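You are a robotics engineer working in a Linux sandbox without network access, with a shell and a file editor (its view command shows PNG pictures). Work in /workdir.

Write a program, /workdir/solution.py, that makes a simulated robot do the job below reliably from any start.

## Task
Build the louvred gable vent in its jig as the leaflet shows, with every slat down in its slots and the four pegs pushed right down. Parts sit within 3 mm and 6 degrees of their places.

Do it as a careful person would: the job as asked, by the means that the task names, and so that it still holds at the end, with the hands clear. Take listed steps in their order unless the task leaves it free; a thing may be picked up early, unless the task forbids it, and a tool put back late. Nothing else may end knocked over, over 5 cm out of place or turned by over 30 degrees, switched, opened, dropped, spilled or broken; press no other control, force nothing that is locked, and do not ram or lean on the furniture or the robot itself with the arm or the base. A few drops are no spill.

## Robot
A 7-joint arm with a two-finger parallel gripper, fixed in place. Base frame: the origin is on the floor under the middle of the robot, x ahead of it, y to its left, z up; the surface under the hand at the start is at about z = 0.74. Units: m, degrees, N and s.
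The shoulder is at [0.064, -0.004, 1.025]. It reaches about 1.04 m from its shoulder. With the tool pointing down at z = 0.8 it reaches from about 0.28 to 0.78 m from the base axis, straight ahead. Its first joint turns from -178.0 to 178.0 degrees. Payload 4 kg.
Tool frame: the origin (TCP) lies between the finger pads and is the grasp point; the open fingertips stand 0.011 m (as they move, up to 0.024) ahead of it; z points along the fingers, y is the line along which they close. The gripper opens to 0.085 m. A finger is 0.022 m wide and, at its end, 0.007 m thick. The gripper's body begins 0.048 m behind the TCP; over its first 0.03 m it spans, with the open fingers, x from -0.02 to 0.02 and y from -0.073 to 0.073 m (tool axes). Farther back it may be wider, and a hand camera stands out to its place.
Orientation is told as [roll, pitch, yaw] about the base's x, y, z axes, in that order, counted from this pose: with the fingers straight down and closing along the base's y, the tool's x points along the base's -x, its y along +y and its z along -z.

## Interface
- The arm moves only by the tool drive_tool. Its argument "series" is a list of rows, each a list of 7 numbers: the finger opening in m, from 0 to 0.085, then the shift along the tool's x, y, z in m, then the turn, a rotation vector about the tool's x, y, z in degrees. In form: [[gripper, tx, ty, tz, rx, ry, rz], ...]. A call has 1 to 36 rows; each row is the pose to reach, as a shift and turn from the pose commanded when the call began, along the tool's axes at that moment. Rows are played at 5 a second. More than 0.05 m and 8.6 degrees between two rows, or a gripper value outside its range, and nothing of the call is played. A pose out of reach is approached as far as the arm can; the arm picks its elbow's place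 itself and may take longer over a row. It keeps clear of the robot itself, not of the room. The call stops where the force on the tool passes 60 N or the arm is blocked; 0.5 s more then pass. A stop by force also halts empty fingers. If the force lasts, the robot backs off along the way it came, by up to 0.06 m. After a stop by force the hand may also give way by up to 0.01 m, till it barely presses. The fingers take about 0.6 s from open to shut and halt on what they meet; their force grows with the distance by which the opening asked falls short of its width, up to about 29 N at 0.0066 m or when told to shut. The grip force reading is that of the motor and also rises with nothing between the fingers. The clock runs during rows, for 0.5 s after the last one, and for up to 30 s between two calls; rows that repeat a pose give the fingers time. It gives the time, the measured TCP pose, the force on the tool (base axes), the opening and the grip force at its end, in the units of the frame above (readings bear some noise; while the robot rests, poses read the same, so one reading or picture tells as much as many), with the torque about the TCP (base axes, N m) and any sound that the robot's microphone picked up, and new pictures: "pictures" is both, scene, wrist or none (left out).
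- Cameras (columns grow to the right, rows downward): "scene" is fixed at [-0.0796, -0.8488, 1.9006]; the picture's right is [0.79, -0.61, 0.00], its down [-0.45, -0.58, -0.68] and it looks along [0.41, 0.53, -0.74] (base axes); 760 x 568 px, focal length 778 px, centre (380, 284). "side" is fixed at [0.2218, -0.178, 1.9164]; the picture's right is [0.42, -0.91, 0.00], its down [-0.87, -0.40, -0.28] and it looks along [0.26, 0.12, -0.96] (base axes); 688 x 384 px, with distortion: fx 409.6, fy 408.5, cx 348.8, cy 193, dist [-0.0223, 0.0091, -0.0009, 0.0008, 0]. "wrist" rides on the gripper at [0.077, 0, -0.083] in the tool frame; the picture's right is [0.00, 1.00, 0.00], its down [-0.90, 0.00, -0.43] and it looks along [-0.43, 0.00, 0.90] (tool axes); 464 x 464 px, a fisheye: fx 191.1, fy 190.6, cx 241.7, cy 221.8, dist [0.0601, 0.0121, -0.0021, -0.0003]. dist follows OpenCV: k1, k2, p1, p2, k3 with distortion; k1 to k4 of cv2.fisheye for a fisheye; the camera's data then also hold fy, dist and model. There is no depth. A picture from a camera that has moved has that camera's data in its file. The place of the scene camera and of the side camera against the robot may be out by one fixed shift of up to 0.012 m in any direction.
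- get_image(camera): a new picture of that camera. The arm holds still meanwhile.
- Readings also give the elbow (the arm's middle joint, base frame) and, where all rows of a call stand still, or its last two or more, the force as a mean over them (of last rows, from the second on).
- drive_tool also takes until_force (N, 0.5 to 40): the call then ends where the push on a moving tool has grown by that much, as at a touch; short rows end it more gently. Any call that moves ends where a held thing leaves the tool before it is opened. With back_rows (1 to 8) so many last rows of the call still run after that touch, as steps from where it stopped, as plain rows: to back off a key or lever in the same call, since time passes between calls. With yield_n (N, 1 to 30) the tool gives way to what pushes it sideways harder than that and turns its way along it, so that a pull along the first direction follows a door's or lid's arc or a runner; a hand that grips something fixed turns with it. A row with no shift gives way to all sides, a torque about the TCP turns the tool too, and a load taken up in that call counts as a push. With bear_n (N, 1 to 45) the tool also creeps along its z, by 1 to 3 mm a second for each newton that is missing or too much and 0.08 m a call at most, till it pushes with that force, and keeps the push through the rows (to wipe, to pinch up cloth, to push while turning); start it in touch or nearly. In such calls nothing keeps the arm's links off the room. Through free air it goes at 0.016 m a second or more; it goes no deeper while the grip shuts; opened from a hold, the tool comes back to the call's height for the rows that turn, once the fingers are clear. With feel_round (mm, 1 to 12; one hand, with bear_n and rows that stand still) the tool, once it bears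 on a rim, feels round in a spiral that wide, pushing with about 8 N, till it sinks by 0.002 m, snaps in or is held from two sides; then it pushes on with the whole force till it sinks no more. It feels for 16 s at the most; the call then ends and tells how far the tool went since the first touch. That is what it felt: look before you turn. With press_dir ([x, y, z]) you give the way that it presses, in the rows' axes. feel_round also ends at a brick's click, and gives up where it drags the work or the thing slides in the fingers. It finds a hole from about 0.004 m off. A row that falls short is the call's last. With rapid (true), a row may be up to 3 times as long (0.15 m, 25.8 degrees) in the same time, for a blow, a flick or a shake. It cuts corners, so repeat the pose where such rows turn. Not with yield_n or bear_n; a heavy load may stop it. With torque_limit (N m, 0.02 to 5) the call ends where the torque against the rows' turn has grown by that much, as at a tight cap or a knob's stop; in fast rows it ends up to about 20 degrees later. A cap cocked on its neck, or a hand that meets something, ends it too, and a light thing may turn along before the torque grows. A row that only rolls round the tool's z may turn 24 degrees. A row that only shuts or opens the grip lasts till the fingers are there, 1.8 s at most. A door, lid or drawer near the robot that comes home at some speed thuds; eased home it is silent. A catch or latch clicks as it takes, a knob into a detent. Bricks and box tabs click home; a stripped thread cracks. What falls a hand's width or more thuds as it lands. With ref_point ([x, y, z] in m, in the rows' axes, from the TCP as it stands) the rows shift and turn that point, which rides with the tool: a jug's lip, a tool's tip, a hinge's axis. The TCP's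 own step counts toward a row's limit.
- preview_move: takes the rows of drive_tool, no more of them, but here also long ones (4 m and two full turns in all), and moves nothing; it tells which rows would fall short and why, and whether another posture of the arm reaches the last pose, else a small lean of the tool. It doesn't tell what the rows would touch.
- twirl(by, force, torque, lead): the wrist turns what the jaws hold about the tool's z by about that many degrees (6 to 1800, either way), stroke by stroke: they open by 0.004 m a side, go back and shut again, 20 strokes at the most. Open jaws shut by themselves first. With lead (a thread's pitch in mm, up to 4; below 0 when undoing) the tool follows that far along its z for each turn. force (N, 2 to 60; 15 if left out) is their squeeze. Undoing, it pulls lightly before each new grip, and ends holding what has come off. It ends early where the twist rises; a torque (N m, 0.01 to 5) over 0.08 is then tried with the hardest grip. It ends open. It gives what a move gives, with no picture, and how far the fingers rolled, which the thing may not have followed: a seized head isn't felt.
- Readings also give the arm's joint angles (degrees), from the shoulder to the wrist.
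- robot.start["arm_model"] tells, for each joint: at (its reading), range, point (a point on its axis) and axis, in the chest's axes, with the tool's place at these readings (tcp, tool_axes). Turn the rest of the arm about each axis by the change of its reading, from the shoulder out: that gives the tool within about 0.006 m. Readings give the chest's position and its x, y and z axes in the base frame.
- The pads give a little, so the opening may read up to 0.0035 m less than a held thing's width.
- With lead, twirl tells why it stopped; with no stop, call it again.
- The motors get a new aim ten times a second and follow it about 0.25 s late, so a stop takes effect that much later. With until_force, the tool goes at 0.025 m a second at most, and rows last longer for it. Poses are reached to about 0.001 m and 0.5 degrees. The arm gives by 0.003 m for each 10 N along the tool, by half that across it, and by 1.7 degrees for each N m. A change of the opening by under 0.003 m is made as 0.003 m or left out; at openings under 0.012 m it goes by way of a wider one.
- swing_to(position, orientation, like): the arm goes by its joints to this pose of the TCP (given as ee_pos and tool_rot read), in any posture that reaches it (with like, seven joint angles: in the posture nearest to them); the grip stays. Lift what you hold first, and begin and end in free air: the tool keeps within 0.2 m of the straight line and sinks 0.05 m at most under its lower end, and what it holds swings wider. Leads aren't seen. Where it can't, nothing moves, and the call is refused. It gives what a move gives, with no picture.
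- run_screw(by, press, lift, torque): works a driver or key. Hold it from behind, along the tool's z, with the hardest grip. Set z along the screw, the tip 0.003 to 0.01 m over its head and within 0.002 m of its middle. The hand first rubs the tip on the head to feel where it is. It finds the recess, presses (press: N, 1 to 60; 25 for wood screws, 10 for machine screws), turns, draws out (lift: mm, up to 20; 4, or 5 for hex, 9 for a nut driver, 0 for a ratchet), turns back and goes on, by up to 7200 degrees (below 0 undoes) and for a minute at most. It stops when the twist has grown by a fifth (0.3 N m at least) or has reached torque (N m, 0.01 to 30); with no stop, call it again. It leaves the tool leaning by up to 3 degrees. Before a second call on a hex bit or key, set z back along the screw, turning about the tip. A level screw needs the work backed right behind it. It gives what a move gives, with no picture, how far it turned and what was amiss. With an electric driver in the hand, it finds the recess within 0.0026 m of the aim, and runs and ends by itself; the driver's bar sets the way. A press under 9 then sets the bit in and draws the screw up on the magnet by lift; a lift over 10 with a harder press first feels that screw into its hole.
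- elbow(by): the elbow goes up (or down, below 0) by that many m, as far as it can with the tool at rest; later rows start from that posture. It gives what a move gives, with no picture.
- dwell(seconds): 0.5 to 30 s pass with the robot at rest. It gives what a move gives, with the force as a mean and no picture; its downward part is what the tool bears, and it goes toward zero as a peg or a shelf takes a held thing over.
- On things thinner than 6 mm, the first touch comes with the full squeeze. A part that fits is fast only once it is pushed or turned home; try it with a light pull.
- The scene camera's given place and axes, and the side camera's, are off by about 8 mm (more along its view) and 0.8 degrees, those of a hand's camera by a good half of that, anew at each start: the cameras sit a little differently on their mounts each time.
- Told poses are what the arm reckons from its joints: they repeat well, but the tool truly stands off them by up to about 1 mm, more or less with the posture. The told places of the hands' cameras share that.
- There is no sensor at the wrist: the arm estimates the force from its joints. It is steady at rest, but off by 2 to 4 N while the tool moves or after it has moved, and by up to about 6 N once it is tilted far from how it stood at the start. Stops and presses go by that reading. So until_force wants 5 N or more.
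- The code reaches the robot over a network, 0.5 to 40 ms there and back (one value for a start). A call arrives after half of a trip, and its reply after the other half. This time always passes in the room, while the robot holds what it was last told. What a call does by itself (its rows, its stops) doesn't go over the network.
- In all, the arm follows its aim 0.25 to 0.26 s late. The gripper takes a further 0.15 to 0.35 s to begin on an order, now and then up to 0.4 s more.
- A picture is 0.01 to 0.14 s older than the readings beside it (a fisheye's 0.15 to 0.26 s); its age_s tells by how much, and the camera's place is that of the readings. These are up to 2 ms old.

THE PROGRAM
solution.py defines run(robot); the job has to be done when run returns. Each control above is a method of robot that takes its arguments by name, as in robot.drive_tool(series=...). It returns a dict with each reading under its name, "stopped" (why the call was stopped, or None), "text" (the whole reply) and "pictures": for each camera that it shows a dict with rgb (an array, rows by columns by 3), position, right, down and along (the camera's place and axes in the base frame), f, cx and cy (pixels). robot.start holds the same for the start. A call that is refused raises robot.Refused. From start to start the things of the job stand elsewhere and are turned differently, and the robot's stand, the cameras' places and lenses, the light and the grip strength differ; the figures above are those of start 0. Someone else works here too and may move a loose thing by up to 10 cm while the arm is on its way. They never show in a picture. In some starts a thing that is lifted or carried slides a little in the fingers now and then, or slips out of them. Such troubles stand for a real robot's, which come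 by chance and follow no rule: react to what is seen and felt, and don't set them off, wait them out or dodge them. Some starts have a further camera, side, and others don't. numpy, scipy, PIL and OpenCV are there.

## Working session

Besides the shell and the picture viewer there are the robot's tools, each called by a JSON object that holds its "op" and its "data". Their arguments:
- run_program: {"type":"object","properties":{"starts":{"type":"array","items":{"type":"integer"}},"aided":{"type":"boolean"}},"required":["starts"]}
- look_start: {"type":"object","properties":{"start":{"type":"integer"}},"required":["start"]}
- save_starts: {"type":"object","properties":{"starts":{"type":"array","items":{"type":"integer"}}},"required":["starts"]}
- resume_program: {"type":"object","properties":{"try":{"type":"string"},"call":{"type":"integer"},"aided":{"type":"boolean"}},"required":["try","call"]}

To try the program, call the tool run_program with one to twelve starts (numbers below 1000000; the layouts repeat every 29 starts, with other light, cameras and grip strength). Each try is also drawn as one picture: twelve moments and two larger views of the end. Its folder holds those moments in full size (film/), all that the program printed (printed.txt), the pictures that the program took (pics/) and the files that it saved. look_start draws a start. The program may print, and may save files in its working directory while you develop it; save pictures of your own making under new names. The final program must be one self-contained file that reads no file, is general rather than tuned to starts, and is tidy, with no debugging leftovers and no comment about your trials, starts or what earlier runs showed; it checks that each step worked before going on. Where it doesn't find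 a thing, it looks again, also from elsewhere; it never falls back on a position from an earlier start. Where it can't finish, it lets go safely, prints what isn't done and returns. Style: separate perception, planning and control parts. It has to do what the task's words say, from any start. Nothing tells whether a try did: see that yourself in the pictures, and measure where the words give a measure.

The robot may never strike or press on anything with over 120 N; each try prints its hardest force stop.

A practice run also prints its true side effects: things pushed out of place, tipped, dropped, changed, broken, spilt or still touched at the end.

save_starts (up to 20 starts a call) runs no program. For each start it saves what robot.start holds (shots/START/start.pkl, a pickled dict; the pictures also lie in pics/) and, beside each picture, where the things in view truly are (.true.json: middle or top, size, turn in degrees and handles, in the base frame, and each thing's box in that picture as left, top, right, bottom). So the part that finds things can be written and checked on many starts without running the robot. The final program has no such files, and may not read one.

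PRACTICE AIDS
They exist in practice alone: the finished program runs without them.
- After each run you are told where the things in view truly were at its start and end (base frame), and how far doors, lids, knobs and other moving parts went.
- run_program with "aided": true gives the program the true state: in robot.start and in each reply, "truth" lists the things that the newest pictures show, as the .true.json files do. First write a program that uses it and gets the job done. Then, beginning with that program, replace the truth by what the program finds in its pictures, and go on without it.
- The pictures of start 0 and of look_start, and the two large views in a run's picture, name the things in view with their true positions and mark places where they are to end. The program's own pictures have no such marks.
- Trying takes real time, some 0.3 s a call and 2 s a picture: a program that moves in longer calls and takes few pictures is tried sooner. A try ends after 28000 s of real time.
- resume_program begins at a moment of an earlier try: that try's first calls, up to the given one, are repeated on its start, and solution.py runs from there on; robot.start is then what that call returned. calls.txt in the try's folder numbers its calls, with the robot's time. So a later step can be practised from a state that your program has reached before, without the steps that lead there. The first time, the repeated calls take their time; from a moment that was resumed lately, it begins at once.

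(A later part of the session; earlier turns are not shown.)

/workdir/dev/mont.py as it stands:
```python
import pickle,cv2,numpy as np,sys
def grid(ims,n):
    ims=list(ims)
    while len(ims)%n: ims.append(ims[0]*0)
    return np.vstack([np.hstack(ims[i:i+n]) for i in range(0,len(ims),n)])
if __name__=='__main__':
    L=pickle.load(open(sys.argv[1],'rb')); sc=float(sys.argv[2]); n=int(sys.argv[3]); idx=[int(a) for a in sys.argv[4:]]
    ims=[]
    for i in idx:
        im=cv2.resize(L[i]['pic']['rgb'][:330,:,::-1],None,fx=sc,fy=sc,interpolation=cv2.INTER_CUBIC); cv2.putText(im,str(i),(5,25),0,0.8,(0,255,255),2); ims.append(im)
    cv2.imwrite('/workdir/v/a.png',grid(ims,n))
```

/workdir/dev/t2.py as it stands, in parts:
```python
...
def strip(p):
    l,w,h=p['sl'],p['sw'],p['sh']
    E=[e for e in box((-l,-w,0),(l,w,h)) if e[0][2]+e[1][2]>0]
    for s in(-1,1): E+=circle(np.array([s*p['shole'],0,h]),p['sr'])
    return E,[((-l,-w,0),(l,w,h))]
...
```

```bash
cd /workdir/src; cat 20_perception.py
```

```text
# ----------------------------------------------------------------------------------------------
# Perception
# ----------------------------------------------------------------------------------------------

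FIELD_RADIUS = 224      # of the fisheye's picture, in pixels
FIELD_ROWS = 336        # below this row the picture shows only the hand
TONE = 1.6              # edges lie truest in pictures raised to this power
PROFILE = np.arange(-12, 12.01, 0.5)


def hidden_by(boxes, points, eye):
    """Which points some box hides from the eye; all in the boxes' frame."""
    rays = eye - points
    rays[np.abs(rays) < 1e-9] = 1e-9
    near = (boxes[:, None, 0] + 0.0006 - points) / rays
    far = (boxes[:, None, 1] - 0.0006 - points) / rays
    enter, leave = np.minimum(near, far).max(axis=2), np.maximum(near, far).min(axis=2)
    return ((enter < leave) & (leave > 0) & (enter < 1)).any(axis=0)


class Eye:
    """The wrist camera's true place on its mount and its colour cast; shared by all its pictures."""

    def __init__(self):
        self.pose, self.cast = CAMERA_MOUNT.copy(), np.zeros(3)

    def balance(self, views):
        """Takes the cast from the table, the coolest large surface in the views."""
        logs = np.vstack([view.logs[view.area > 0] for view in views])
        logs = logs[(logs[:, 1] > np.median(logs[:, 1])) & (logs.max(axis=1) < np.log(250))]
        warmth = logs[:, 0] - logs[:, 2]
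        cool = logs[warmth < np.percentile(warmth, 30)]
        self.cast = np.median(cool - cool[:, 1:2], axis=0)


class View:
    """A picture of the wrist camera, with the pose from which it was taken."""

    def __init__(self, picture, opening, eye):
        self.rgb, self.opening, self.eye = picture["rgb"][:FIELD_ROWS].copy(), opening, eye
        self.focal = np.array([picture["f"], picture["fy"]])
        self.middle = np.array([picture["cx"], picture["cy"]])
        self.distortion = np.asarray(picture["dist"])
        told = pose_from_axes(*(picture[key] for key in ("position", "right", "down", "along")))
        self.told_tool = told @ inverse(CAMERA_MOUNT)
        self.slack = np.eye(4)      # true tool pose against the told one
        self.toned = (255 * (self.rgb / 255.0) ** TONE).astype(np.float32)
        self.logs = np.log(cv2.GaussianBlur(self.rgb.astype(np.float32), (0, 0), 0.7) + 10)
        self.area = self.open_area()

    @property
    def tool(self):
        return self.told_tool @ self.slack

    @property
    def camera(self):
        return self.tool @ self.eye.pose

    def pose_of(self, body):
        return self.tool @ body.pose if body.held else body.pose

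    def pixels(self, points, camera=None):
        local = apply(inverse(self.camera if camera is None else camera), points)
        radius = np.hypot(local[..., 0], local[..., 1]) + 1e-12
        angle = np.minimum(np.arctan2(radius, local[..., 2]), 1.5)
        scale = angle * np.polyval([*self.distortion[::-1], 1], angle ** 2) / radius
        return self.middle + self.focal * local[..., :2] * scale[..., None]

    def open_area(self):
        """A mask of the pixels that show the room rather than the hand or the lens's rim."""
        mask = np.zeros(self.rgb.shape[:2], np.uint8)
        cv2.circle(mask, tuple(int(v) for v in self.middle), FIELD_RADIUS, 1, -1)
        mask[:3] = mask[-3:] = mask[:, :3] = mask[:, -3:] = 0
        steps = np.array(list(itertools.product((0, 0.5, 1), repeat=3)))
        for low, high in np.array(hand_boxes(self.opening)[:-1]) * MM:
            low = np.maximum(low, (-1, -1, -0.085))
            points = self.pixels(low + steps * (high - low), self.eye.pose)
            hull = cv2.convexHull(np.round(points).astype(np.int32))
            cv2.fillConvexPoly(mask, hull, 0)
        return cv2.erode(mask, np.ones((5, 5), np.uint8))

    def colours(self):
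        """How much each pixel looks like wood of any kind, like red and like dark brown wood: 0 to 1."""
        red, green, blue = np.moveaxis(self.logs - self.eye.cast, -1, 0)
        glare = 0.1 * np.clip((self.logs[..., 0] - np.log(245)) * 12, 0, 1)
        hue = (red - 1.35 * green + 0.35 * blue) / np.maximum(1 - 10 * np.exp(-green), 0.5)
        levels = {"wood": red - blue + glare - 0.1, "red": red - green + glare - 0.24,
                  "brown": np.minimum(hue - 0.13, 0.4 * (np.log(160) - green))}
        return {name: np.clip(level / 0.1, 0, 1).astype(np.float32) for name, level in levels.items()}

    def silhouette(self, bodies):
        mask = np.zeros(self.area.shape, np.uint8)
        for body in bodies:
            for corners in self.pixels(apply(self.pose_of(body), body.shape.pieces)):
                cv2.fillConvexPoly(mask, cv2.convexHull(np.round(corners).astype(np.int32)), 1)
        return mask

    def cells(self, pixels):
        """The rows and columns of the picture that are nearest to some pixels."""
        return tuple(np.clip(np.round(pixels[..., 1 - k]), 0, self.area.shape[k] - 1).astype(int) for k in (0, 1))

    def look_up(self, image, pixels, method=cv2.INTER_LINEAR):
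        grid = pixels.astype(np.float32)
        if grid.ndim == 2:
            return self.look_up(image, grid[:, None], method)[:, 0] if len(grid) else image[:0, 0]
        return cv2.remap(image, grid[..., 0], grid[..., 1], method)

    def edge_peaks(self, pixels, normals):
        """Offsets along the normals at which edges show, and their strengths from 0 to 1."""
        line = pixels[:, None] + PROFILE[:, None] * normals[:, None]
        aside = normals[:, None, ::-1] * [-0.8, 0.8]
        profile = sum(self.look_up(self.toned, line + k * aside, cv2.INTER_CUBIC) for k in (-1, 0, 1)) / 3
        slope = np.linalg.norm(profile[:, 2:] - profile[:, :-2], axis=2)
        before, here, after = slope[:, :-2], slope[:, 1:-1], slope[:, 2:]
        offsets = PROFILE[2:-2] + 0.25 * (before - after) / np.minimum(before - 2 * here + after, -1e-6)
        grain = 1.0 + 0.22 * np.sqrt(np.maximum(profile[:, 2:-2].mean(axis=2), 0))
        excess = np.maximum(here / grain - 1, 0) * ((here > before) & (here >= after))
        return offsets, excess / (excess + 3)


class Sighting:
    """The edge samples of a body that a view can show, and where they fall in it."""

    def __init__(self, view, body, others, reach):
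        pose, eye = view.pose_of(body), view.camera[:3, 3]
        local_eye = apply(inverse(pose), eye)
        rows = body.shape.samples_from(local_eye)
        rays = unit(local_eye - rows[:, :3])
        facing = np.maximum(np.sum(rays * rows[:, 6:9], axis=1), np.sum(rays * rows[:, 9:12], axis=1))
        rows = rows[(facing > 0.12) & (np.linalg.norm(local_eye - rows[:, :3], axis=1) < reach)]
        points = apply(pose, rows[:, :3])
        keep = view.look_up(view.area, view.pixels(points), cv2.INTER_NEAREST) > 0
        for other in others:
            if keep.any() and lies_between(view.pose_of(other), other.shape, points[keep], eye):
                back = inverse(view.pose_of(other))
                keep[keep] = ~hidden_by(other.shape.boxes, apply(back, points[keep]), apply(back, eye))
        self.body, self.rows, self.points = body, rows[keep], points[keep]
        self.pixels = view.pixels(self.points)
        step = view.pixels(self.points + MM * self.rows[:, 3:6] @ pose[:3, :3].T) - self.pixels
        self.normals = unit(step)[:, ::-1] * [-1, 1]
        self.weights = np.minimum(1, np.linalg.norm(step, axis=1))
        self.crowded = np.zeros(len(self.points), bool)

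    def match(self, view, window):
        """Offsets of the likeliest edges within about a window of pixels, and their strengths."""
        if not len(self.pixels):
            return np.zeros(0), np.zeros(0)
        offsets, strengths = view.edge_peaks(self.pixels, self.normals)
        chances = strengths * np.exp(-0.5 * (offsets / window) ** 2)
        best = np.arange(len(chances)), chances.argmax(axis=1)
        return offsets[best], strengths[best] * (chances[best] > 1e-3)


def lies_between(pose, shape, points, eye):
    """A quick test whether a shape can stand between some points and the eye at all."""
    corners = apply(pose, shape.corners)
    low, high = corners.min(axis=0), corners.max(axis=0)
    if eye[2] > high[2] > points[:, 2].min():
        share = np.maximum(high[2] - points[:, 2:], 0) / np.maximum(eye[2] - points[:, 2:], 1e-6)
        span = np.vstack([points, points + share * (eye - points)])
    else:
        span = np.vstack([points, eye])
    return bool((span.min(axis=0) < high).all() and (span.max(axis=0) > low).all()
                and points[:, 2].min() < high[2])


def mark_crowded(sightings):
    """Marks samples with a parallel edge so near in the picture that the two run together."""
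    pixels, normals, points = (np.vstack([getattr(s, key) for s in sightings])
                               for key in ("pixels", "normals", "points"))
    edges = np.concatenate([s.rows[:, 12] + 1000 * k for k, s in enumerate(sightings)])
    a, b = cKDTree(pixels).query_pairs(4.0, output_type="ndarray").T
    gap = np.abs(np.sum((pixels[a] - pixels[b]) * normals[a], axis=1))
    close = ((edges[a] != edges[b]) & (np.abs(np.sum(normals[a] * normals[b], axis=1)) > 0.97)
             & (gap < 3) & (gap > 0.25))
    crowded = np.zeros(len(pixels), bool)
    crowded[a[close]] = crowded[b[close]] = True
    for sighting, marks in zip(sightings, np.split(crowded, np.cumsum([len(s.pixels) for s in sightings]))):
        sighting.crowded = marks


class Unknown:
    """A pose that a fit may change, by a shift and a turn about a pivot in its parent's frame."""

    def __init__(self, owner, spread, attribute="pose", pivot=None, expected=None):
        self.owner, self.attribute = owner, attribute
        self.expected = getattr(owner, attribute).copy() if expected is None else expected
        self.pivot = self.expected[:3, 3].copy() if pivot is None else np.asarray(pivot, float)
        self.stiffness = 1 / np.square(spread)

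    def change(self):
        """The shift and turn that lead from the expected pose to the present one."""
        motion = getattr(self.owner, self.attribute) @ inverse(self.expected)
        return np.r_[apply(motion, self.pivot) - self.pivot, rotation_vector(motion)]

    def step(self, twist):
        motion = shift(*twist[:3]) @ turn_about(twist[3:], self.pivot)
        setattr(self.owner, self.attribute, motion @ getattr(self.owner, self.attribute))

    def jacobian(self, parent, points, gradients):
        """Pixel offsets per unit of twist, for points that ride with this pose."""
        local, pull = apply(inverse(parent), points), gradients @ parent[:3, :3]
        return np.hstack([pull, np.radians(np.cross(local - self.pivot, pull))])


def fit(views, unknowns, shown, others=(), windows=(4, 3, 2, 1.5, 1, 0.8), reach=0.6):
    """Moves the unknown poses till the edges of the shown bodies lie on edges in the views."""
    slots = {id(u.owner): (slice(6 * k, 6 * k + 6), u) for k, u in enumerate(unknowns)}
    everything = list(shown) + [body for body in others if body not in shown]
    for window in windows:
        stiffness = np.concatenate([u.stiffness for u in unknowns])
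        matrix = np.diag(stiffness)
        vector = -stiffness * np.concatenate([u.change() for u in unknowns])
        for view in views:
            sightings = [Sighting(view, body, everything, reach) for body in shown]
            mark_crowded(sightings)
            for seen in sightings:
                offsets, strengths = seen.match(view, window)
                weights = strengths * seen.weights / (1 + (offsets / (0.6 * window)) ** 2)
                weights *= np.where(seen.crowded, 0.5 if window > 1.5 else 0.05, 1) * 4 / window ** 2
                gradients = np.column_stack([
                    np.sum((view.pixels(seen.points + 1e-4 * axis) - seen.pixels) * seen.normals, axis=1)
                    for axis in (X, Y, Z)]) / 1e-4
                movers = [(seen.body, view.tool if seen.body.held else np.eye(4), 1), (view.eye, view.tool, -1)]
                if not seen.body.held:
                    movers.append((view, view.told_tool, -1))
                jacobian = np.zeros((len(offsets), len(vector)))
                for owner, parent, sign in movers:
                    if id(owner) in slots:
                        columns, unknown = slots[id(owner)]
                        jacobian[:, columns] = sign * unknown.jacobian(parent, seen.points, gradients)
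                matrix += jacobian.T @ (jacobian * weights[:, None])
                vector += jacobian.T @ (weights * offsets)
        for unknown, twist in zip(unknowns, np.linalg.solve(matrix, vector).reshape(-1, 6)):
            unknown.step(twist)
    return np.sqrt(np.diag(np.linalg.inv(matrix))).reshape(-1, 6)


def slack_of(view, spread=0.0003):
    """The small error of the told tool pose in one view, as an unknown."""
    return Unknown(view, [spread] * 3 + [spread * 150] * 3, "slack", (0, 0, 0), np.eye(4))


def edge_support(views, body, others=(), reach=0.6, within=1.0):
    """How well edges in the views bear out a body, both along and across its length: 0 to 1."""
    found, sought = np.zeros(2), np.zeros(2)
    length = np.argmax(body.shape.size)
    for view in views:
        seen = Sighting(view, body, [body, *others], reach)
        offsets, strengths = seen.match(view, within)
        upward = view.pose_of(body)[2, :3]
        on_top = np.maximum(seen.rows[:, 6:9] @ upward, seen.rows[:, 9:12] @ upward) > 0.5
        weights = seen.weights * np.where(on_top, 1, 0.3)
        across = (np.abs(seen.rows[:, 3 + length]) < 0.9).astype(int)
        hits = np.minimum(1, 2.5 * strengths) * (np.abs(offsets) < within)
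        found += np.bincount(across, weights * hits, 2)
        sought += np.bincount(across, weights, 2)
    return float(np.sqrt(np.prod((found + 0.6) / (sought + 2))))


def colour_support(views, body, others=()):
    """How well a body's colour fills its outline in the views, and ends there: 0 to 1."""
    found, sought = np.zeros(2), np.zeros(2)
    for view in views:
        inside, level = view.silhouette([body]), view.colours[body.shape.colour]
        near, far = (cv2.dilate(inside, np.ones((size, size), np.uint8)) for size in (3, 9))
        around = (far > near) & (cv2.dilate(view.silhouette(others), np.ones((3, 3), np.uint8)) == 0)
        for k, (mask, value) in enumerate(((inside > 0, level), (around, 1 - level))):
            mask &= view.area > 0
            found[k] += value[mask].sum()
            sought[k] += mask.sum()
    fill, rim = (found + [0, 10]) / (sought + [30, 10])
    return float(fill * (1 + rim) / 2)


def overlap(views, bodies, colour):
    """Pixels of a colour within the outline of some bodies, less those of other colours."""
    total = 0.0
    for view in views:
        levels = view.colours[colour][(view.silhouette(bodies) & view.area) > 0]
        total += 2 * levels.sum() - len(levels)
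    return total


def climb(score, steps, halvings=3):
    """The numbers, starting from zeros, at which a score is highest; by steps that shrink."""
    steps = np.diag(np.asarray(steps, float))
    place = np.zeros(len(steps))
    best = score(place)
    for _ in range(halvings + 1):
        for _ in range(6):
            before = best
            for step in np.vstack([steps, -steps]):
                value = score(place + step)
                if value > best:
                    best, place = value, place + step
            if best == before:
                break
        steps /= 2
    score(place)
    return place


class PlaneMap:
    """Edges and one colour of several views, laid over each other on a level plane."""

    def __init__(self, views, colour, height, middle, radius, cell):
        self.middle, self.cell = np.asarray(middle[:2]), cell
        steps = np.arange(-int(radius / cell), int(radius / cell) + 1) * cell
        xs, ys = np.meshgrid(steps + middle[0], steps + middle[1])
        points = np.stack([xs, ys, np.full_like(xs, height)], axis=-1)
        total, weight = np.zeros(xs.shape + (3,), np.float32), np.full(xs.shape, 1e-6, np.float32)
        for view in views:
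            pixels = view.pixels(points)
            rays = points - view.camera[:3, 3]
            lengths = np.linalg.norm(rays, axis=-1)
            share = view.look_up(view.area, pixels, cv2.INTER_NEAREST) * (rays[..., 2] / lengths ** 2) ** 4
            logs = view.look_up(view.logs, pixels)
            dx, dy = (cv2.Sobel(logs, cv2.CV_32F, *order) / 8 for order in ((1, 0), (0, 1)))
            stretch = np.sum(dx * dx - dy * dy, axis=-1), np.sum(2 * dx * dy, axis=-1)
            size = np.hypot(*stretch) + 1e-9
            slope = np.sqrt(size) * lengths / (view.focal[0] * cell)
            strength = slope / (slope + 0.1) / size
            layers = stretch[0] * strength, stretch[1] * strength, view.look_up(view.colours[colour], pixels)
            total += np.stack(layers, -1) * share[..., None]
            weight += share
        self.layers = total / weight[..., None]

    def rectangles(self, length, width, count):
        """The likeliest places (x, y, heading) of a rectangle of the map's colour."""
        size = len(self.layers)
        long, wide = length / self.cell, width / self.cell
        best, best_angle = np.zeros((size, size), np.float32), np.zeros((size, size), np.float32)
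        for angle in np.linspace(0, 180, int(long * 0.8), endpoint=False):
            double = np.radians(2 * angle)
            ends = self.layers[..., 0] * np.cos(double) + self.layers[..., 1] * np.sin(double)
            spin = cv2.getRotationMatrix2D(((size - 1) / 2,) * 2, angle, 1)
            ends, fill = (cv2.warpAffine(layer.astype(np.float32), spin, (size, size))
                          for layer in (ends, self.layers[..., 2]))
            score = cv2.blur(fill, (odd(long - 2), odd(wide - 2))) ** 4
            for layer, dx, dy in ((cv2.blur(-ends, (odd(long - 2), 1)), 0, wide / 2),
                                  (cv2.blur(ends, (1, odd(wide - 2))), long / 2, 0),
                                  (1.2 - cv2.blur(fill, (3, odd(wide - 2))), long / 2 + 2.5, 0)):
                layer = np.sqrt(np.maximum(layer, 0.02))
                for sign in (-1, 1):
                    score *= cv2.warpAffine(layer, np.float32([[1, 0, sign * dx], [0, 1, sign * dy]]), (size, size))
            score = cv2.warpAffine(score, spin, (size, size), flags=cv2.INTER_LINEAR | cv2.WARP_INVERSE_MAP)
            best_angle[score > best] = angle
            best = np.maximum(best, score)
        rows, columns = np.nonzero((best == cv2.dilate(best, np.ones((7, 7), np.uint8))) & (best > 0.002))
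        order = np.argsort(-best[rows, columns])[:count]
        return [(*(self.middle + (np.array([c, r]) - (size - 1) / 2) * self.cell), float(best_angle[r, c]))
                for r, c in zip(rows[order], columns[order])]


class EdgeField:
    """How far each pixel of a view is from an edge that no known body accounts for, by direction."""

    def __init__(self, view, known):
        def keys(x, y, doubled):
            return np.column_stack([x, y, 3 * np.cos(doubled), 3 * np.sin(doubled)])

        smooth = cv2.GaussianBlur(view.rgb, (0, 0), 0.8)
        dx, dy = (cv2.Sobel(smooth, cv2.CV_32F, *order) for order in ((1, 0), (0, 1)))
        rows, columns = np.nonzero(cv2.Canny(smooth, 12, 24, L2gradient=True) & view.area)
        doubled = np.angle(np.sum((dx + 1j * dy) ** 2, axis=-1))[rows, columns]
        explained = [keys(*seen.pixels.T, 2 * np.arctan2(seen.normals[:, 1], seen.normals[:, 0]))
                     for seen in (Sighting(view, body, known, 0.6) for body in known)]
        strange = cKDTree(np.vstack(explained)).query(keys(columns, rows, doubled))[0] > 2.6
        self.view, self.distances = view, np.ones((12, *view.area.shape), np.float32)
        for k, layer in enumerate(self.distances):
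            along = strange & (np.cos(doubled - k * np.pi / 6) < -0.8)
            layer[rows[along], columns[along]] = 0
            layer[:] = cv2.distanceTransform(layer.astype(np.uint8), cv2.DIST_L2, 3)

    def hits(self, shape, poses, tolerance):
        """For many poses of a shape: how many of its marks lie on such edges, and how many are in view."""
        view, spins, places = self.view, poses[:, :3, :3], poses[:, :3, 3]
        eyes = np.einsum("nji,nj->ni", spins, view.camera[:3, 3] - places)
        points, tangents, weights = shape.marks_from(eyes, spins[:, 2])
        pixels, ahead = (view.pixels(local @ spins.transpose(0, 2, 1) + places[:, None])
                         for local in (points, points + MM * tangents))
        steps, cells = ahead - pixels, view.cells(pixels)
        layers = np.round(np.arctan2(steps[..., 1], steps[..., 0]) * 12 / np.pi).astype(int) % 12
        weights = weights * view.area[cells] * np.minimum(1, np.linalg.norm(steps, axis=-1))
        return np.sum([weights / (1 + (self.distances[(layers, *cells)] / tolerance) ** 2), weights], axis=2)


def odd(number):
    return max(1, int(number) // 2 * 2 + 1)
```

```bash
cd /workdir/dev; cat build.py x_dev.py x_fall.py plan.py t33.py; ls ../runs | tail -30
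```

```text
import glob,sys
def source(): return ''.join(open(f).read() for f in sorted(glob.glob('/workdir/src/*.py'))).rstrip()+'\n'
if __name__=='__main__':
    s=source(); open('/workdir/dev/sol.py','w').write(s)
    extra=''.join('\n\n'+open(f'/workdir/dev/{n}.py').read() for n in sys.argv[1:])
    open('/workdir/solution.py','w').write(s+extra)
import pickle, traceback, time
np.set_printoptions(suppress=True, precision=2, linewidth=200)
_log = open('notes.txt', 'w'); _calls = [0]; _views = []; _last = {}
def pp(T): return f'[{T[0,3]*1000:.1f} {T[1,3]*1000:.1f} {T[2,3]*1000:.1f} h{heading(T[:3,0]):.2f} t{np.degrees(np.arccos(np.clip(T[2,2],-1,1))):.2f}]'
def pv(T): return '[%.1f %.1f %.1f | %.2f %.2f %.2f]' % (*T[:3,3]*1000, *rotation_vector(T))
def note(*a):
    print(f'c{_calls[0]} v{len(_views)-1}', *[('%.3g' % x if isinstance(x, (float, np.floating)) else x) for x in a], file=_log, flush=True)
class Spy:
    def __init__(self, robot): self.robot, self.start, self.Refused, self.f = robot, robot.start, robot.Refused, open('trace.txt', 'w')
    def __getattr__(self, name):
        def call(**k):
            r = getattr(self.robot, name)(**k); _calls[0] += 1
            print(_calls[0], name, {a: (np.round(b[-1], 4).tolist(), len(b)) if a == 'series' else b for a, b in k.items()}, '->', r['text'].replace('\n', '; ')[:900], file=self.f, flush=True)
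            return r
        return call
def wrap(owner, name):
    def deco(f):
        old = globals()[name] if owner is None else getattr(owner, name)
        new = lambda *a, **k: f(old, *a, **k)
        if owner is None: globals()[name] = new
        else: setattr(owner, name, new)
    return deco
_builder = []
@wrap(Arm, 'look')
def _(old, self):
    v = old(self); b = _builder[0]
    rec = dict(pic=self.reading['pictures']['wrist'], opening=self.opening, eye=self.eye.pose, cast=self.eye.cast, call=_calls[0], truth=self.reading.get('truth'),
               bodies=[(x.shape.name, x.pose, x.held) for x in b.bench.bodies() + ([b.held] if b.held else [])])
    pickle.dump(rec, open(f'view{len(_views):03d}.pkl', 'wb')); _views.append(0)
    return v
@wrap(Builder, '__init__')
def _(old, self, robot): old(self, Spy(robot)); _builder.append(self)
@wrap(None, 'edge_support')
def _(old, *a, **k): _last['s'] = old(*a, **k); return _last['s']
@wrap(Trouble, '__init__')
def _(old, self, *a): old(self, *a); note('TROUBLE', *a, '|', _builder[0].arm.reading.get('stopped'))
@wrap(Bench, 'find_jig')
def _(old, self, views, close, frame, eye):
    r = old(self, views, close, frame, eye); note('jig', r, r and pp(self.jig.pose), r and credit(close, [self.jig, self.seated[0]], []), (eye.pose - CAMERA_MOUNT)[:3, 3] / MM); return r
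@wrap(Bench, 'confirm')
def _(old, self, views, body):
    p = body.pose; r = old(self, views, body); note('  confirm', body.shape.name, len(views), _last['s'], pv(inverse(p) @ body.pose) if r else 'NO'); return r
@wrap(None, 'find_group')
def _(old, views, group, *a):
    r = old(views, group, *a); note('  find_group', group[0].shape.name, len(group), r[0], r[1] and pp(r[1][0].pose)); return r
@wrap(None, 'find_part')
def _(old, views, part, *a):
    r = old(views, part, *a)
    if part.pose[0, 3]: note('  find_part', part.shape.name, r[0], r[1] and pp(r[1][0].pose), 'last', pp(part.pose))
    return r
@wrap(Builder, 'take')
def _(old, self, part, g, seat):
    note(seat.label, part.shape.name, pp(part.pose), 'cost', g.cost, 'hold', pv(g.hold.pose), g.opening, g.short); old(self, part, g, seat)
    note('  held', self.arm.opening, pv(g.hold.pose @ self.held.pose))
@wrap(Builder, 'rake')
def _(old, self, part, a, b): note('RAKE', pp(part.pose), pp(a), pp(b)); old(self, part, a, b)
@wrap(Builder, 'aim')
def _(old, self, seat, spin):
    p = self.held.pose; r = old(self, seat, spin); note('  aim', _last['s'], pv(inverse(p) @ self.held.pose)); return r
@wrap(Builder, 'insert')
def _(old, self, *a): r = old(self, *a); note('  down', r / MM, self.arm.reading['force']); return r
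@wrap(Builder, 'press')
def _(old, self, *a): r = old(self, *a); note('  pressed', r / MM); return r
@wrap(Bench, 'sight')
def _(old, self, view, part, spread):
    p = part.pose; r = old(self, view, part, spread)
    if not part.held: note('  seated', r, pv(inverse(p) @ part.pose))
    return r
@wrap(None, 'run')
def _(old, robot):
    try: old(robot)
    except Exception: note(traceback.format_exc()); print(traceback.format_exc().splitlines()[-1])
    import resource; note('end', _builder[0].arm.reading['clock'], time.process_time(), 'MB', resource.getrusage(resource.RUSAGE_SELF).ru_maxrss // 1024)
# practice only: lets parts fall on their way, and records where they land
_drop = {'row': None}
_rng = [None]
@wrap(Arm, 'play')
def _(old, self, poses, touching=False, **options):
    k = _drop['row']
    if k is None or options or not self.holding or len(poses) < 2:
        return old(self, poses, touching, **options)
    _drop['row'] = None
    k = min(k, len(poses) - 1); start = self.aim
    rows = []
    for i, pose in enumerate(poses[:k + 1]):
        step = inverse(start) @ pose
        rows.append([float(v) for v in (self.grip if i < k - 2 else min(WIDE, self.holding + 0.005), *step[:3, 3], *rotation_vector(step))])
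    self.reading = self.robot.drive_tool(series=rows); self.aim = self.pose; self.holding = 0.0
    old(self, [self.aim] * 3); note('DROPPED at row', k, pp(self.pose))
    raise Slipped('dropped for practice')
@wrap(Builder, '__init__')
def _(old, self, robot):
    old(self, robot); _rng[0] = np.random.default_rng(int(abs(robot.start['pictures']['scene']['rgb'].astype(int).sum())))
def _arm_drop(): _drop['row'] = int(min(18, 3 + _rng[0].exponential(4)))
# offline plan check on all layouts
from sv import *
from multiprocessing import Pool
KNOWN={}
for d in sorted(glob.glob('/workdir/runs/0[01]*')):
    fs=sorted(glob.glob(d+'/view*.pkl'))
    if len(fs)>14:
        r=pickle.load(open(fs[14],'rb'))
        b={n:p for n,p,h in r['bodies']}
        if 'leaflet' in b: KNOWN[int(d.split('start')[1])%29]=(b['jig'],b['leaflet'])
def bench_of(s):
    T=truth(s); get=lambda n:[t for t in T if t['name']==n]; b=Bench(); b.missing=[]
    if s in KNOWN: jig,leaf=KNOWN[s]
    else:
        j0,l0=KNOWN[13]; P=pickle.load(open(f'/workdir/shots/{s}/start.pkl','rb'))['pictures']['scene']
        def red(j):
            q=apply(j@BACK_SEAT,BACK_JAMB.shell)-P['position']; z=q@P['along']; u=(P['cx']+P['f']*(q@P['right'])/z).astype(int).clip(0,759); v=(P['cy']+P['f']*(q@P['down'])/z).astype(int).clip(0,P['rgb'].shape[0]-1)
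            c=np.log(P['rgb'][v,u]+10.); return np.clip(c[:,0]-c[:,1],0,0.5).mean()
        jig=max([j for j,_ in KNOWN.values()],key=red)
        if get('back jamb'):
            t=get('back jamb')[0]; a=t['yaw']; a=a if np.cos(np.radians(a+90)-np.arctan2(t['centre'][1],t['centre'][0]))>0 else a+180
            jig=on_table(*t['centre'][:2],a)@shift(y=-0.077)
        leaf=jig@inverse(j0)@l0
    b.jig,jamb=placed(JIG_GROUP,jig); b.seated=[jamb]; b.fixtures=[b.jig,Body(LEAFLET,leaf)]
    for n,sh in (('front jamb',FRONT_JAMB),('notched rail',RAIL),('cover strip',STRIP)):
        for t in get(n):
            a=t['yaw']
            b.loose+=placed([resting(sh)],on_table(*t['centre'][:2],a))
    for n,g,off in (('louvre slat',KIT[1],90),('tall peg',KIT[2],0)):
        P=np.array([t['centre'][:2] for t in get(n)]); d=np.linalg.svd(P-P.mean(0))[2][0]
        bs=placed(g,on_table(*P.mean(0),heading(d)+off)); b.loose+=bs
        for x in bs[1:]: x.holder=bs[0]
    return b
def one(s):
    K=Kinematics(pickle.load(open(f'/workdir/shots/{s}/start.pkl','rb'))); b=bench_of(s); out=[]; t0=time.process_time()
    for seat in seats(b):
        for _ in range(3):
            c=plan_choice(K,b,seat)
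            if c: break
            for part in b.parts(seat.shape):
                r=plan_rake(K,part,seat,b.bodies(part))
                if r: d=(r[1]-r[0])[:3,3]; part.pose=shift(*d*(1-0.02/np.linalg.norm(d)))@part.pose; out.append(f'RAKE{np.linalg.norm(d)*1000:.0f}'); break
            else:
                cl=plan_clearing(K,b,seat)
                if not cl: return f'{s} '+' '.join(out)+' FAIL '+seat.label
                b.pick(cl[0]); b.loose.append(cl[2].body); out.append('CLEAR')
        part,g=c; b.pick(part); held=Body(part.shape,inverse(g.hold.pose),held=True); p=part.pose@g.taken@g.hold.pose; goal=seat.pose@g.seated@g.hold.pose; f=''
        v=plan_view(K,np.array([*part.centre[:2],part.highest+0.17]),heading(p[:3,0]))
        if v is None or clearance(hand_at(v,WIDE),b.bodies())<0.02: f+='V'
        elif route(K,v,shift(*0.04*way_out(p,Z))@p,g.opening,None,b.bodies()) is None: f+='A'
        if route(K,raised(p,0.03),seat.backed_out(goal,seat.travel+0.025),g.hold.width,held,b.bodies()) is None: f+='R'
        if seat.shape in SMALL:
            top=plan_press(K,seat,b.bodies(),goal)
            if top is None: f+='P'
            elif route(K,shift(*0.04*way_out(goal,seat.up))@goal,seat.backed_out(top,0.05),0.0,None,b.bodies()) is None: f+='Q'
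            elif angle_between(top,goal)>12: f+='t'
        out.append(f'{g.cost:.1f}{f}'+('s' if g.short else '')); b.seated.append(Body(seat.shape,seat.pose))
    return f'{s} '+' '.join(out)+f' {time.process_time()-t0:.0f}s'
if __name__=='__main__':
  cv2.setNumThreads(1)
  with Pool(2) as p:
    for l in p.imap(one,[int(a) for a in sys.argv[1:]] or range(29)): print(l,flush=True)
# plans for the recorded falls
from t42 import *
def describe(K,b,m,seat):
    if isinstance(m,Push):
        p=m.start; m.part.pose=shift(*m.way*(1-0.007/np.linalg.norm(m.way)))@m.part.pose
        v=plan_view(K,np.array([*p[:2,3],0.93]))
        return f'push c{m.cost:.1f} o{m.opening*1000:.0f} l{np.linalg.norm(m.way)*1000:.0f} lean{np.degrees(np.arccos(min(1,-p[2,2]))):.0f}'+('' if v is not None and route(K,v,raised(p,0.04),m.opening,None,b.bodies()) else ' A')
    part=m.part; g=m.grasp; p=part.pose@g.taken@g.hold.pose; goal=m.seat.pose@g.seated@g.hold.pose; f=''
    v=plan_view(K,np.array([*part.centre[:2],part.highest+0.17]),heading(p[:3,0])) if part.highest<TABLE_Z+0.14 else describe.at
    if v is None or clearance(hand_at(v,WIDE),b.bodies())<0.02 and part.highest<TABLE_Z+0.14: f+='V'
    elif route(K,v,shift(*p[:3,:3]@g.hold.out)@p,g.opening,None,b.bodies()) is None: f+='A'
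    b.pick(part); describe.at=shift(*goal[:3,:3]@g.hold.out)@goal
    if m.seat is seat and seat.shape in SMALL:
        top=plan_press(K,seat,b.bodies(),goal)
        if top is None: f+='P'
        elif route(K,describe.at,seat.backed_out(top,0.05),0.0,None,b.bodies()) is None: f+='Q'
    if m.seat is not seat: b.loose.append(m.seat.body); m.seat.body.astray=True
    return f"{'seat' if m.seat is seat else 'park'} c{g.cost:.1f} w{g.hold.width*1000:.0f} lean{np.degrees(np.arccos(min(1,-p[2,2]))):.0f}/{np.degrees(np.arccos(min(1,-goal[2,2]))):.0f} s{g.short*1000:.0f} {f}"
def one(f):
    r=pickle.load(open(f,'rb'))
    if r['found'] is None or r['found'][2,2]>0.99: return None
    K,b,part,seat=scene(r['id']); t0=time.process_time(); out=[]
    for o in b.parts(part.shape):
        if o is not part: b.pick(o)
    for _ in range(4):
        m=next(filter(None,plans_for(K,b,seat)),None)
        if not m: out.append('NONE'); break
        out.append(describe(K,b,m,seat))
        if out[-1].startswith('seat'): break
    P=r['found']; return f"{r['id']} {r['shape'][:5]:5s} z{(P[2,3]-TABLE_Z)*1000:3.0f} "+' | '.join(out)+f' {time.process_time()-t0:.0f}s'
if __name__=='__main__':
  cv2.setNumThreads(1)
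  with Pool(2) as p:
    for l in p.imap(one,sorted(f for f in glob.glob('/workdir/dev/found/*.pkl') if not sys.argv[1:] or any(a in f for a in sys.argv[1:]))):
        if l: print(l,flush=True)
013_start124
013_start125
013_start126
013_start129
013_start130
013_start135
013_start142
013_start146
014_start201
014_start202
014_start203
014_start204
014_start205
014_start206
014_start207
014_start208
014_start209
014_start210
014_start211
014_start212
015_start100
015_start101
015_start102
015_start103
015_start104
015_start105
015_start107
015_start108
015_start109
015_start110
```

View /workdir/start0/pics/000_scene.png

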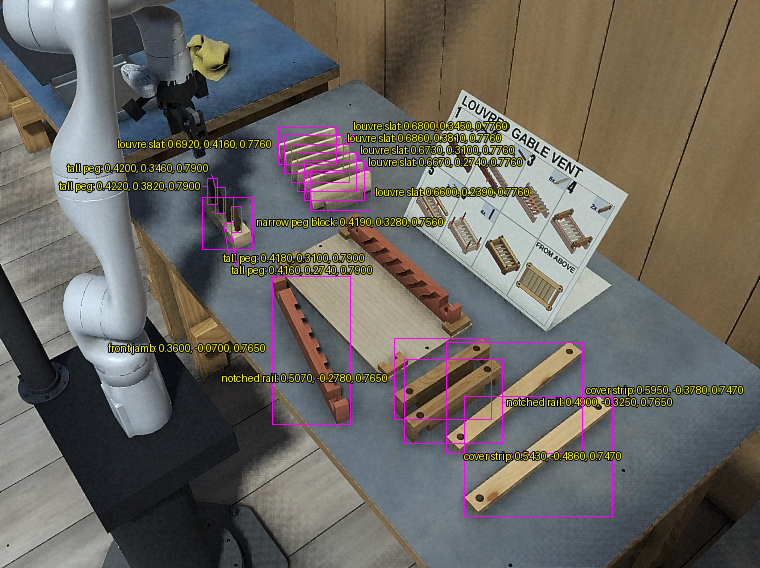

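```bash
cd /workdir/dev; cat t30.py viz.py; cat x_look.py | head -50; grep -n "def way_out" -A8 src_v2/*.py
```

```text
from viz import *
import sys
run='014_start208'
ims=[]
for k in (18,19,20):
    v,B=load(run,k); held=[b for b in B if b.held][0]; others=[b for b in B if not b.held]
    if k==18: first=held.pose.copy()
    pad=(0,0,fingertip(v.opening)-0.008); res=[]
    for drop in np.arange(0.016,0.025,0.002):
      for pitch in np.arange(-10,4,1.5):
       for roll in (-4,-2,0,2):
        start=shift(*-drop*v.tool[2,:3]*[1,0,1])@turn_about(pitch*Y,pad)@turn_about(roll*X,(0,0,fingertip(v.opening)))@first
        body=Body(held.shape,start,held=True)
        fit([v],[Unknown(body,(0.005,0.0005,0.005,2,5,0.3),pivot=pad)],[body],others,(4,3,2,1.5,1))
        res.append((edge_support([v],body,others),drop,pitch,body.pose,roll))
    res.sort(key=lambda r:-r[0]); print(k)
    for r in res[:5]:
        d=inverse(first)@r[3]; tips=apply(inverse(r[3]),[[s*0.011,0,fingertip(v.opening)] for s in (-1,1)])*1000
        print('  %.3f'%r[0],r[1:3],r[4],d[:3,3]*1000,rotation_vector(d),pp(v.tool@r[3]), 'ends z',(apply(v.tool@r[3],[[-.164,0,-.025],[.164,0,-.025]])[:,2]-0.752)*1000,'tips depth',25-tips[:,2])
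    im=draw(v,[Body(held.shape,res[0][3],held=True)],4,330,others)[:,200*4:290*4]; ims.append(im)
    im=draw(v,[],4,330,others)[:,200*4:290*4]; ims.append(im)
save(ims,6)
from sol import *
import pickle
from mont import grid
np.set_printoptions(suppress=True,precision=2,linewidth=170)
def draw(view,bodies,sc=2,crop=340,others=()):
    im=cv2.resize(view.rgb[:crop,:,::-1],None,fx=sc,fy=sc,interpolation=cv2.INTER_CUBIC); area=view.area
    cs,_=cv2.findContours(area,cv2.RETR_LIST,cv2.CHAIN_APPROX_NONE); cv2.drawContours(im,[(c*sc).astype(np.int32) for c in cs],-1,(255,120,0),1)
    for b in bodies:
        s=Sighting(view,b,list(bodies)+list(others),2); r,w=s.match(view,1)
        for u,a,c in zip(s.pixels,r,w): cv2.circle(im,tuple((((u+0.5)*sc-0.5)*8).astype(int)),7,(0,255,0) if c>0.2 and abs(a)<1 else (0,0,255),-1,cv2.LINE_AA,3)
    return im
def pp(T): return f'[{T[0,3]*1000:.1f} {T[1,3]*1000:.1f} {T[2,3]*1000:.1f} h{heading(T[:3,0]):.2f} t{np.degrees(np.arccos(np.clip(T[2,2],-1,1))):.2f}]'
def save(ims,n=2): cv2.imwrite('/workdir/v/a.png',grid(ims,n))
SH={s.name:s for s in (JIG,RAIL,STRIP,SLAT,PEG,BACK_JAMB,FRONT_JAMB,PEG_BLOCK,SLAT_RACK,LEAFLET)}
def load(run,k):
    import glob
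    r=pickle.load(open(glob.glob(f'/workdir/runs/{run}*/view{k:03d}.pkl')[0],'rb')); eye=Eye(); eye.pose=r['eye']; eye.cast=r['cast']
    return View(r['pic'],r['opening'],eye),[Body(SH[n],p,held=h) for n,p,h in r['bodies']]
@wrap(Builder, 'install')
def _(old, self, seat):
    if seat.label in ('slat 3', 'slat 6', 'peg 1', 'peg 4') and self.bench.parts(seat.shape):
        self.doubt = self.bench.parts(seat.shape)[0].centre; note('LOOK', seat.label)
    old(self, seat)
src_v2/35_plans.py:80:def way_out(pose, up):
src_v2/35_plans.py-81-    """The way along which open fingers come off a part: upwards, but square to their closing."""
src_v2/35_plans.py-82-    free = up - (up @ pose[:3, 1]) * pose[:3, 1]
src_v2/35_plans.py-83-    return unit(free) if np.linalg.norm(free) > 0.5 else -pose[:3, 2]
src_v2/35_plans.py-84-
src_v2/35_plans.py-85-
src_v2/35_plans.py-86-def pose_cost(kinematics, pose, opening, obstacles, *ways):
src_v2/35_plans.py-87-    """How awkward and how tight it is for the hand to be at a pose, and to go some ways from it."""
src_v2/35_plans.py-88-    poses = [pose] + [shift(*share * way) @ pose for way in ways for share in (1, 0.3)]
```

```bash
cd /workdir/runs; grep -h "aim" 014_*/notes.txt | awk '{print}' | python3 -c "
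import sys,re
for l in sys.stdin:
    m=re.findall(r'-?\d+\.\d+',l.split('[')[1])
    v=[float(x) for x in m]
    if max(abs(x) for x in v[:3])>1.5 or max(abs(x) for x in v[3:])>1: print(l.strip())
"; grep -h TROUBLE 014_*/notes.txt
```

```text
c242 v67   aim 0.925 [-0.8 0.2 1.8 | -0.07 1.25 -0.10]
c244 v68   aim 0.935 [0.4 -0.1 -1.6 | 0.08 -0.80 0.02]
c303 v86   aim 0.96 [0.2 0.2 -2.5 | 0.03 -0.11 -0.05]
c262 v72   aim 0.942 [-0.5 -0.1 2.9 | 0.11 0.95 0.14]
c239 v66   aim 0.949 [-0.3 -0.0 -2.2 | 0.06 0.82 0.12]
c299 v86   aim 0.95 [-0.4 0.3 2.6 | -0.08 0.88 -0.14]
c223 v60   aim 0.938 [0.8 -0.0 -1.7 | 0.03 -1.53 0.01]
c225 v61   aim 0.939 [-0.5 0.0 1.0 | -0.01 1.05 -0.02]
c211 v56   aim 0.947 [0.2 0.0 -6.6 | -0.11 -0.52 -0.22]
c302 v87   aim 0.917 [-0.5 0.4 4.1 | -0.19 1.44 -0.20]
c43 v18   aim 0.716 [-3.8 -0.1 -9.5 | 0.15 3.28 0.63]
c45 v19   aim 0.745 [-1.5 -0.2 1.3 | -0.16 2.75 0.09]
c49 v20   aim 0.705 [-3.3 -0.2 4.1 | -0.01 5.24 0.15]
c53 v21   aim 0.842 [4.4 0.3 -14.5 | -0.43 0.29 -0.53]
c57 v22   aim 0.574 [-2.0 1.1 -2.1 | 0.70 4.93 0.90]
c201 v54   aim 0.921 [0.6 -0.2 -6.8 | -0.01 -1.33 0.02]
c223 v60   aim 0.939 [0.5 0.0 -1.3 | 0.04 -1.07 0.02]
c223 v60   aim 0.949 [0.6 -0.1 -1.7 | 0.05 -1.19 0.06]
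c61 v23 TROUBLE it slipped out of the fingers | stopped in row 5: the held thing left the tool; the commanded pose is now the measured one
c263 v72 TROUBLE it slipped out of the fingers | stopped in row 4: the held thing left the tool; the commanded pose is now the measured one
c56 v22 TROUBLE it is not where it was | None
c277 v77 TROUBLE it slipped out of the fingers | stopped in row 4: the held thing left the tool; the commanded pose is now the measured one
c270 v72 TROUBLE it slipped out of the fingers | stopped in row 11: the held thing left the tool; the commanded pose is now the measured one
c61 v23 TROUBLE it slipped out of the fingers | stopped in row 4: the held thing left the tool; the commanded pose is now the measured one
c125 v40 TROUBLE it slipped out of the fingers | stopped in row 4: the held thing left the tool; the commanded pose is now the measured one
c341 v96 TROUBLE it slipped out of the fingers | stopped in row 8: the held thing left the tool; the commanded pose is now the measured one
c411 v122 TROUBLE it slipped out of the fingers | stopped in row 4: the held thing left the tool; the commanded pose is now the measured one
c688 v253 TROUBLE no part can be taken for it | None
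c40 v17 TROUBLE it slipped out of the fingers | stopped in row 4: the held thing left the tool; the commanded pose is now the measured one
c58 v22 TROUBLE it slipped out of the fingers | stopped in row 2: the held thing left the tool; the commanded pose is now the measured one
c61 v23 TROUBLE it doesn't sit in its place | None
c278 v131 TROUBLE it doesn't sit in its place | None
```

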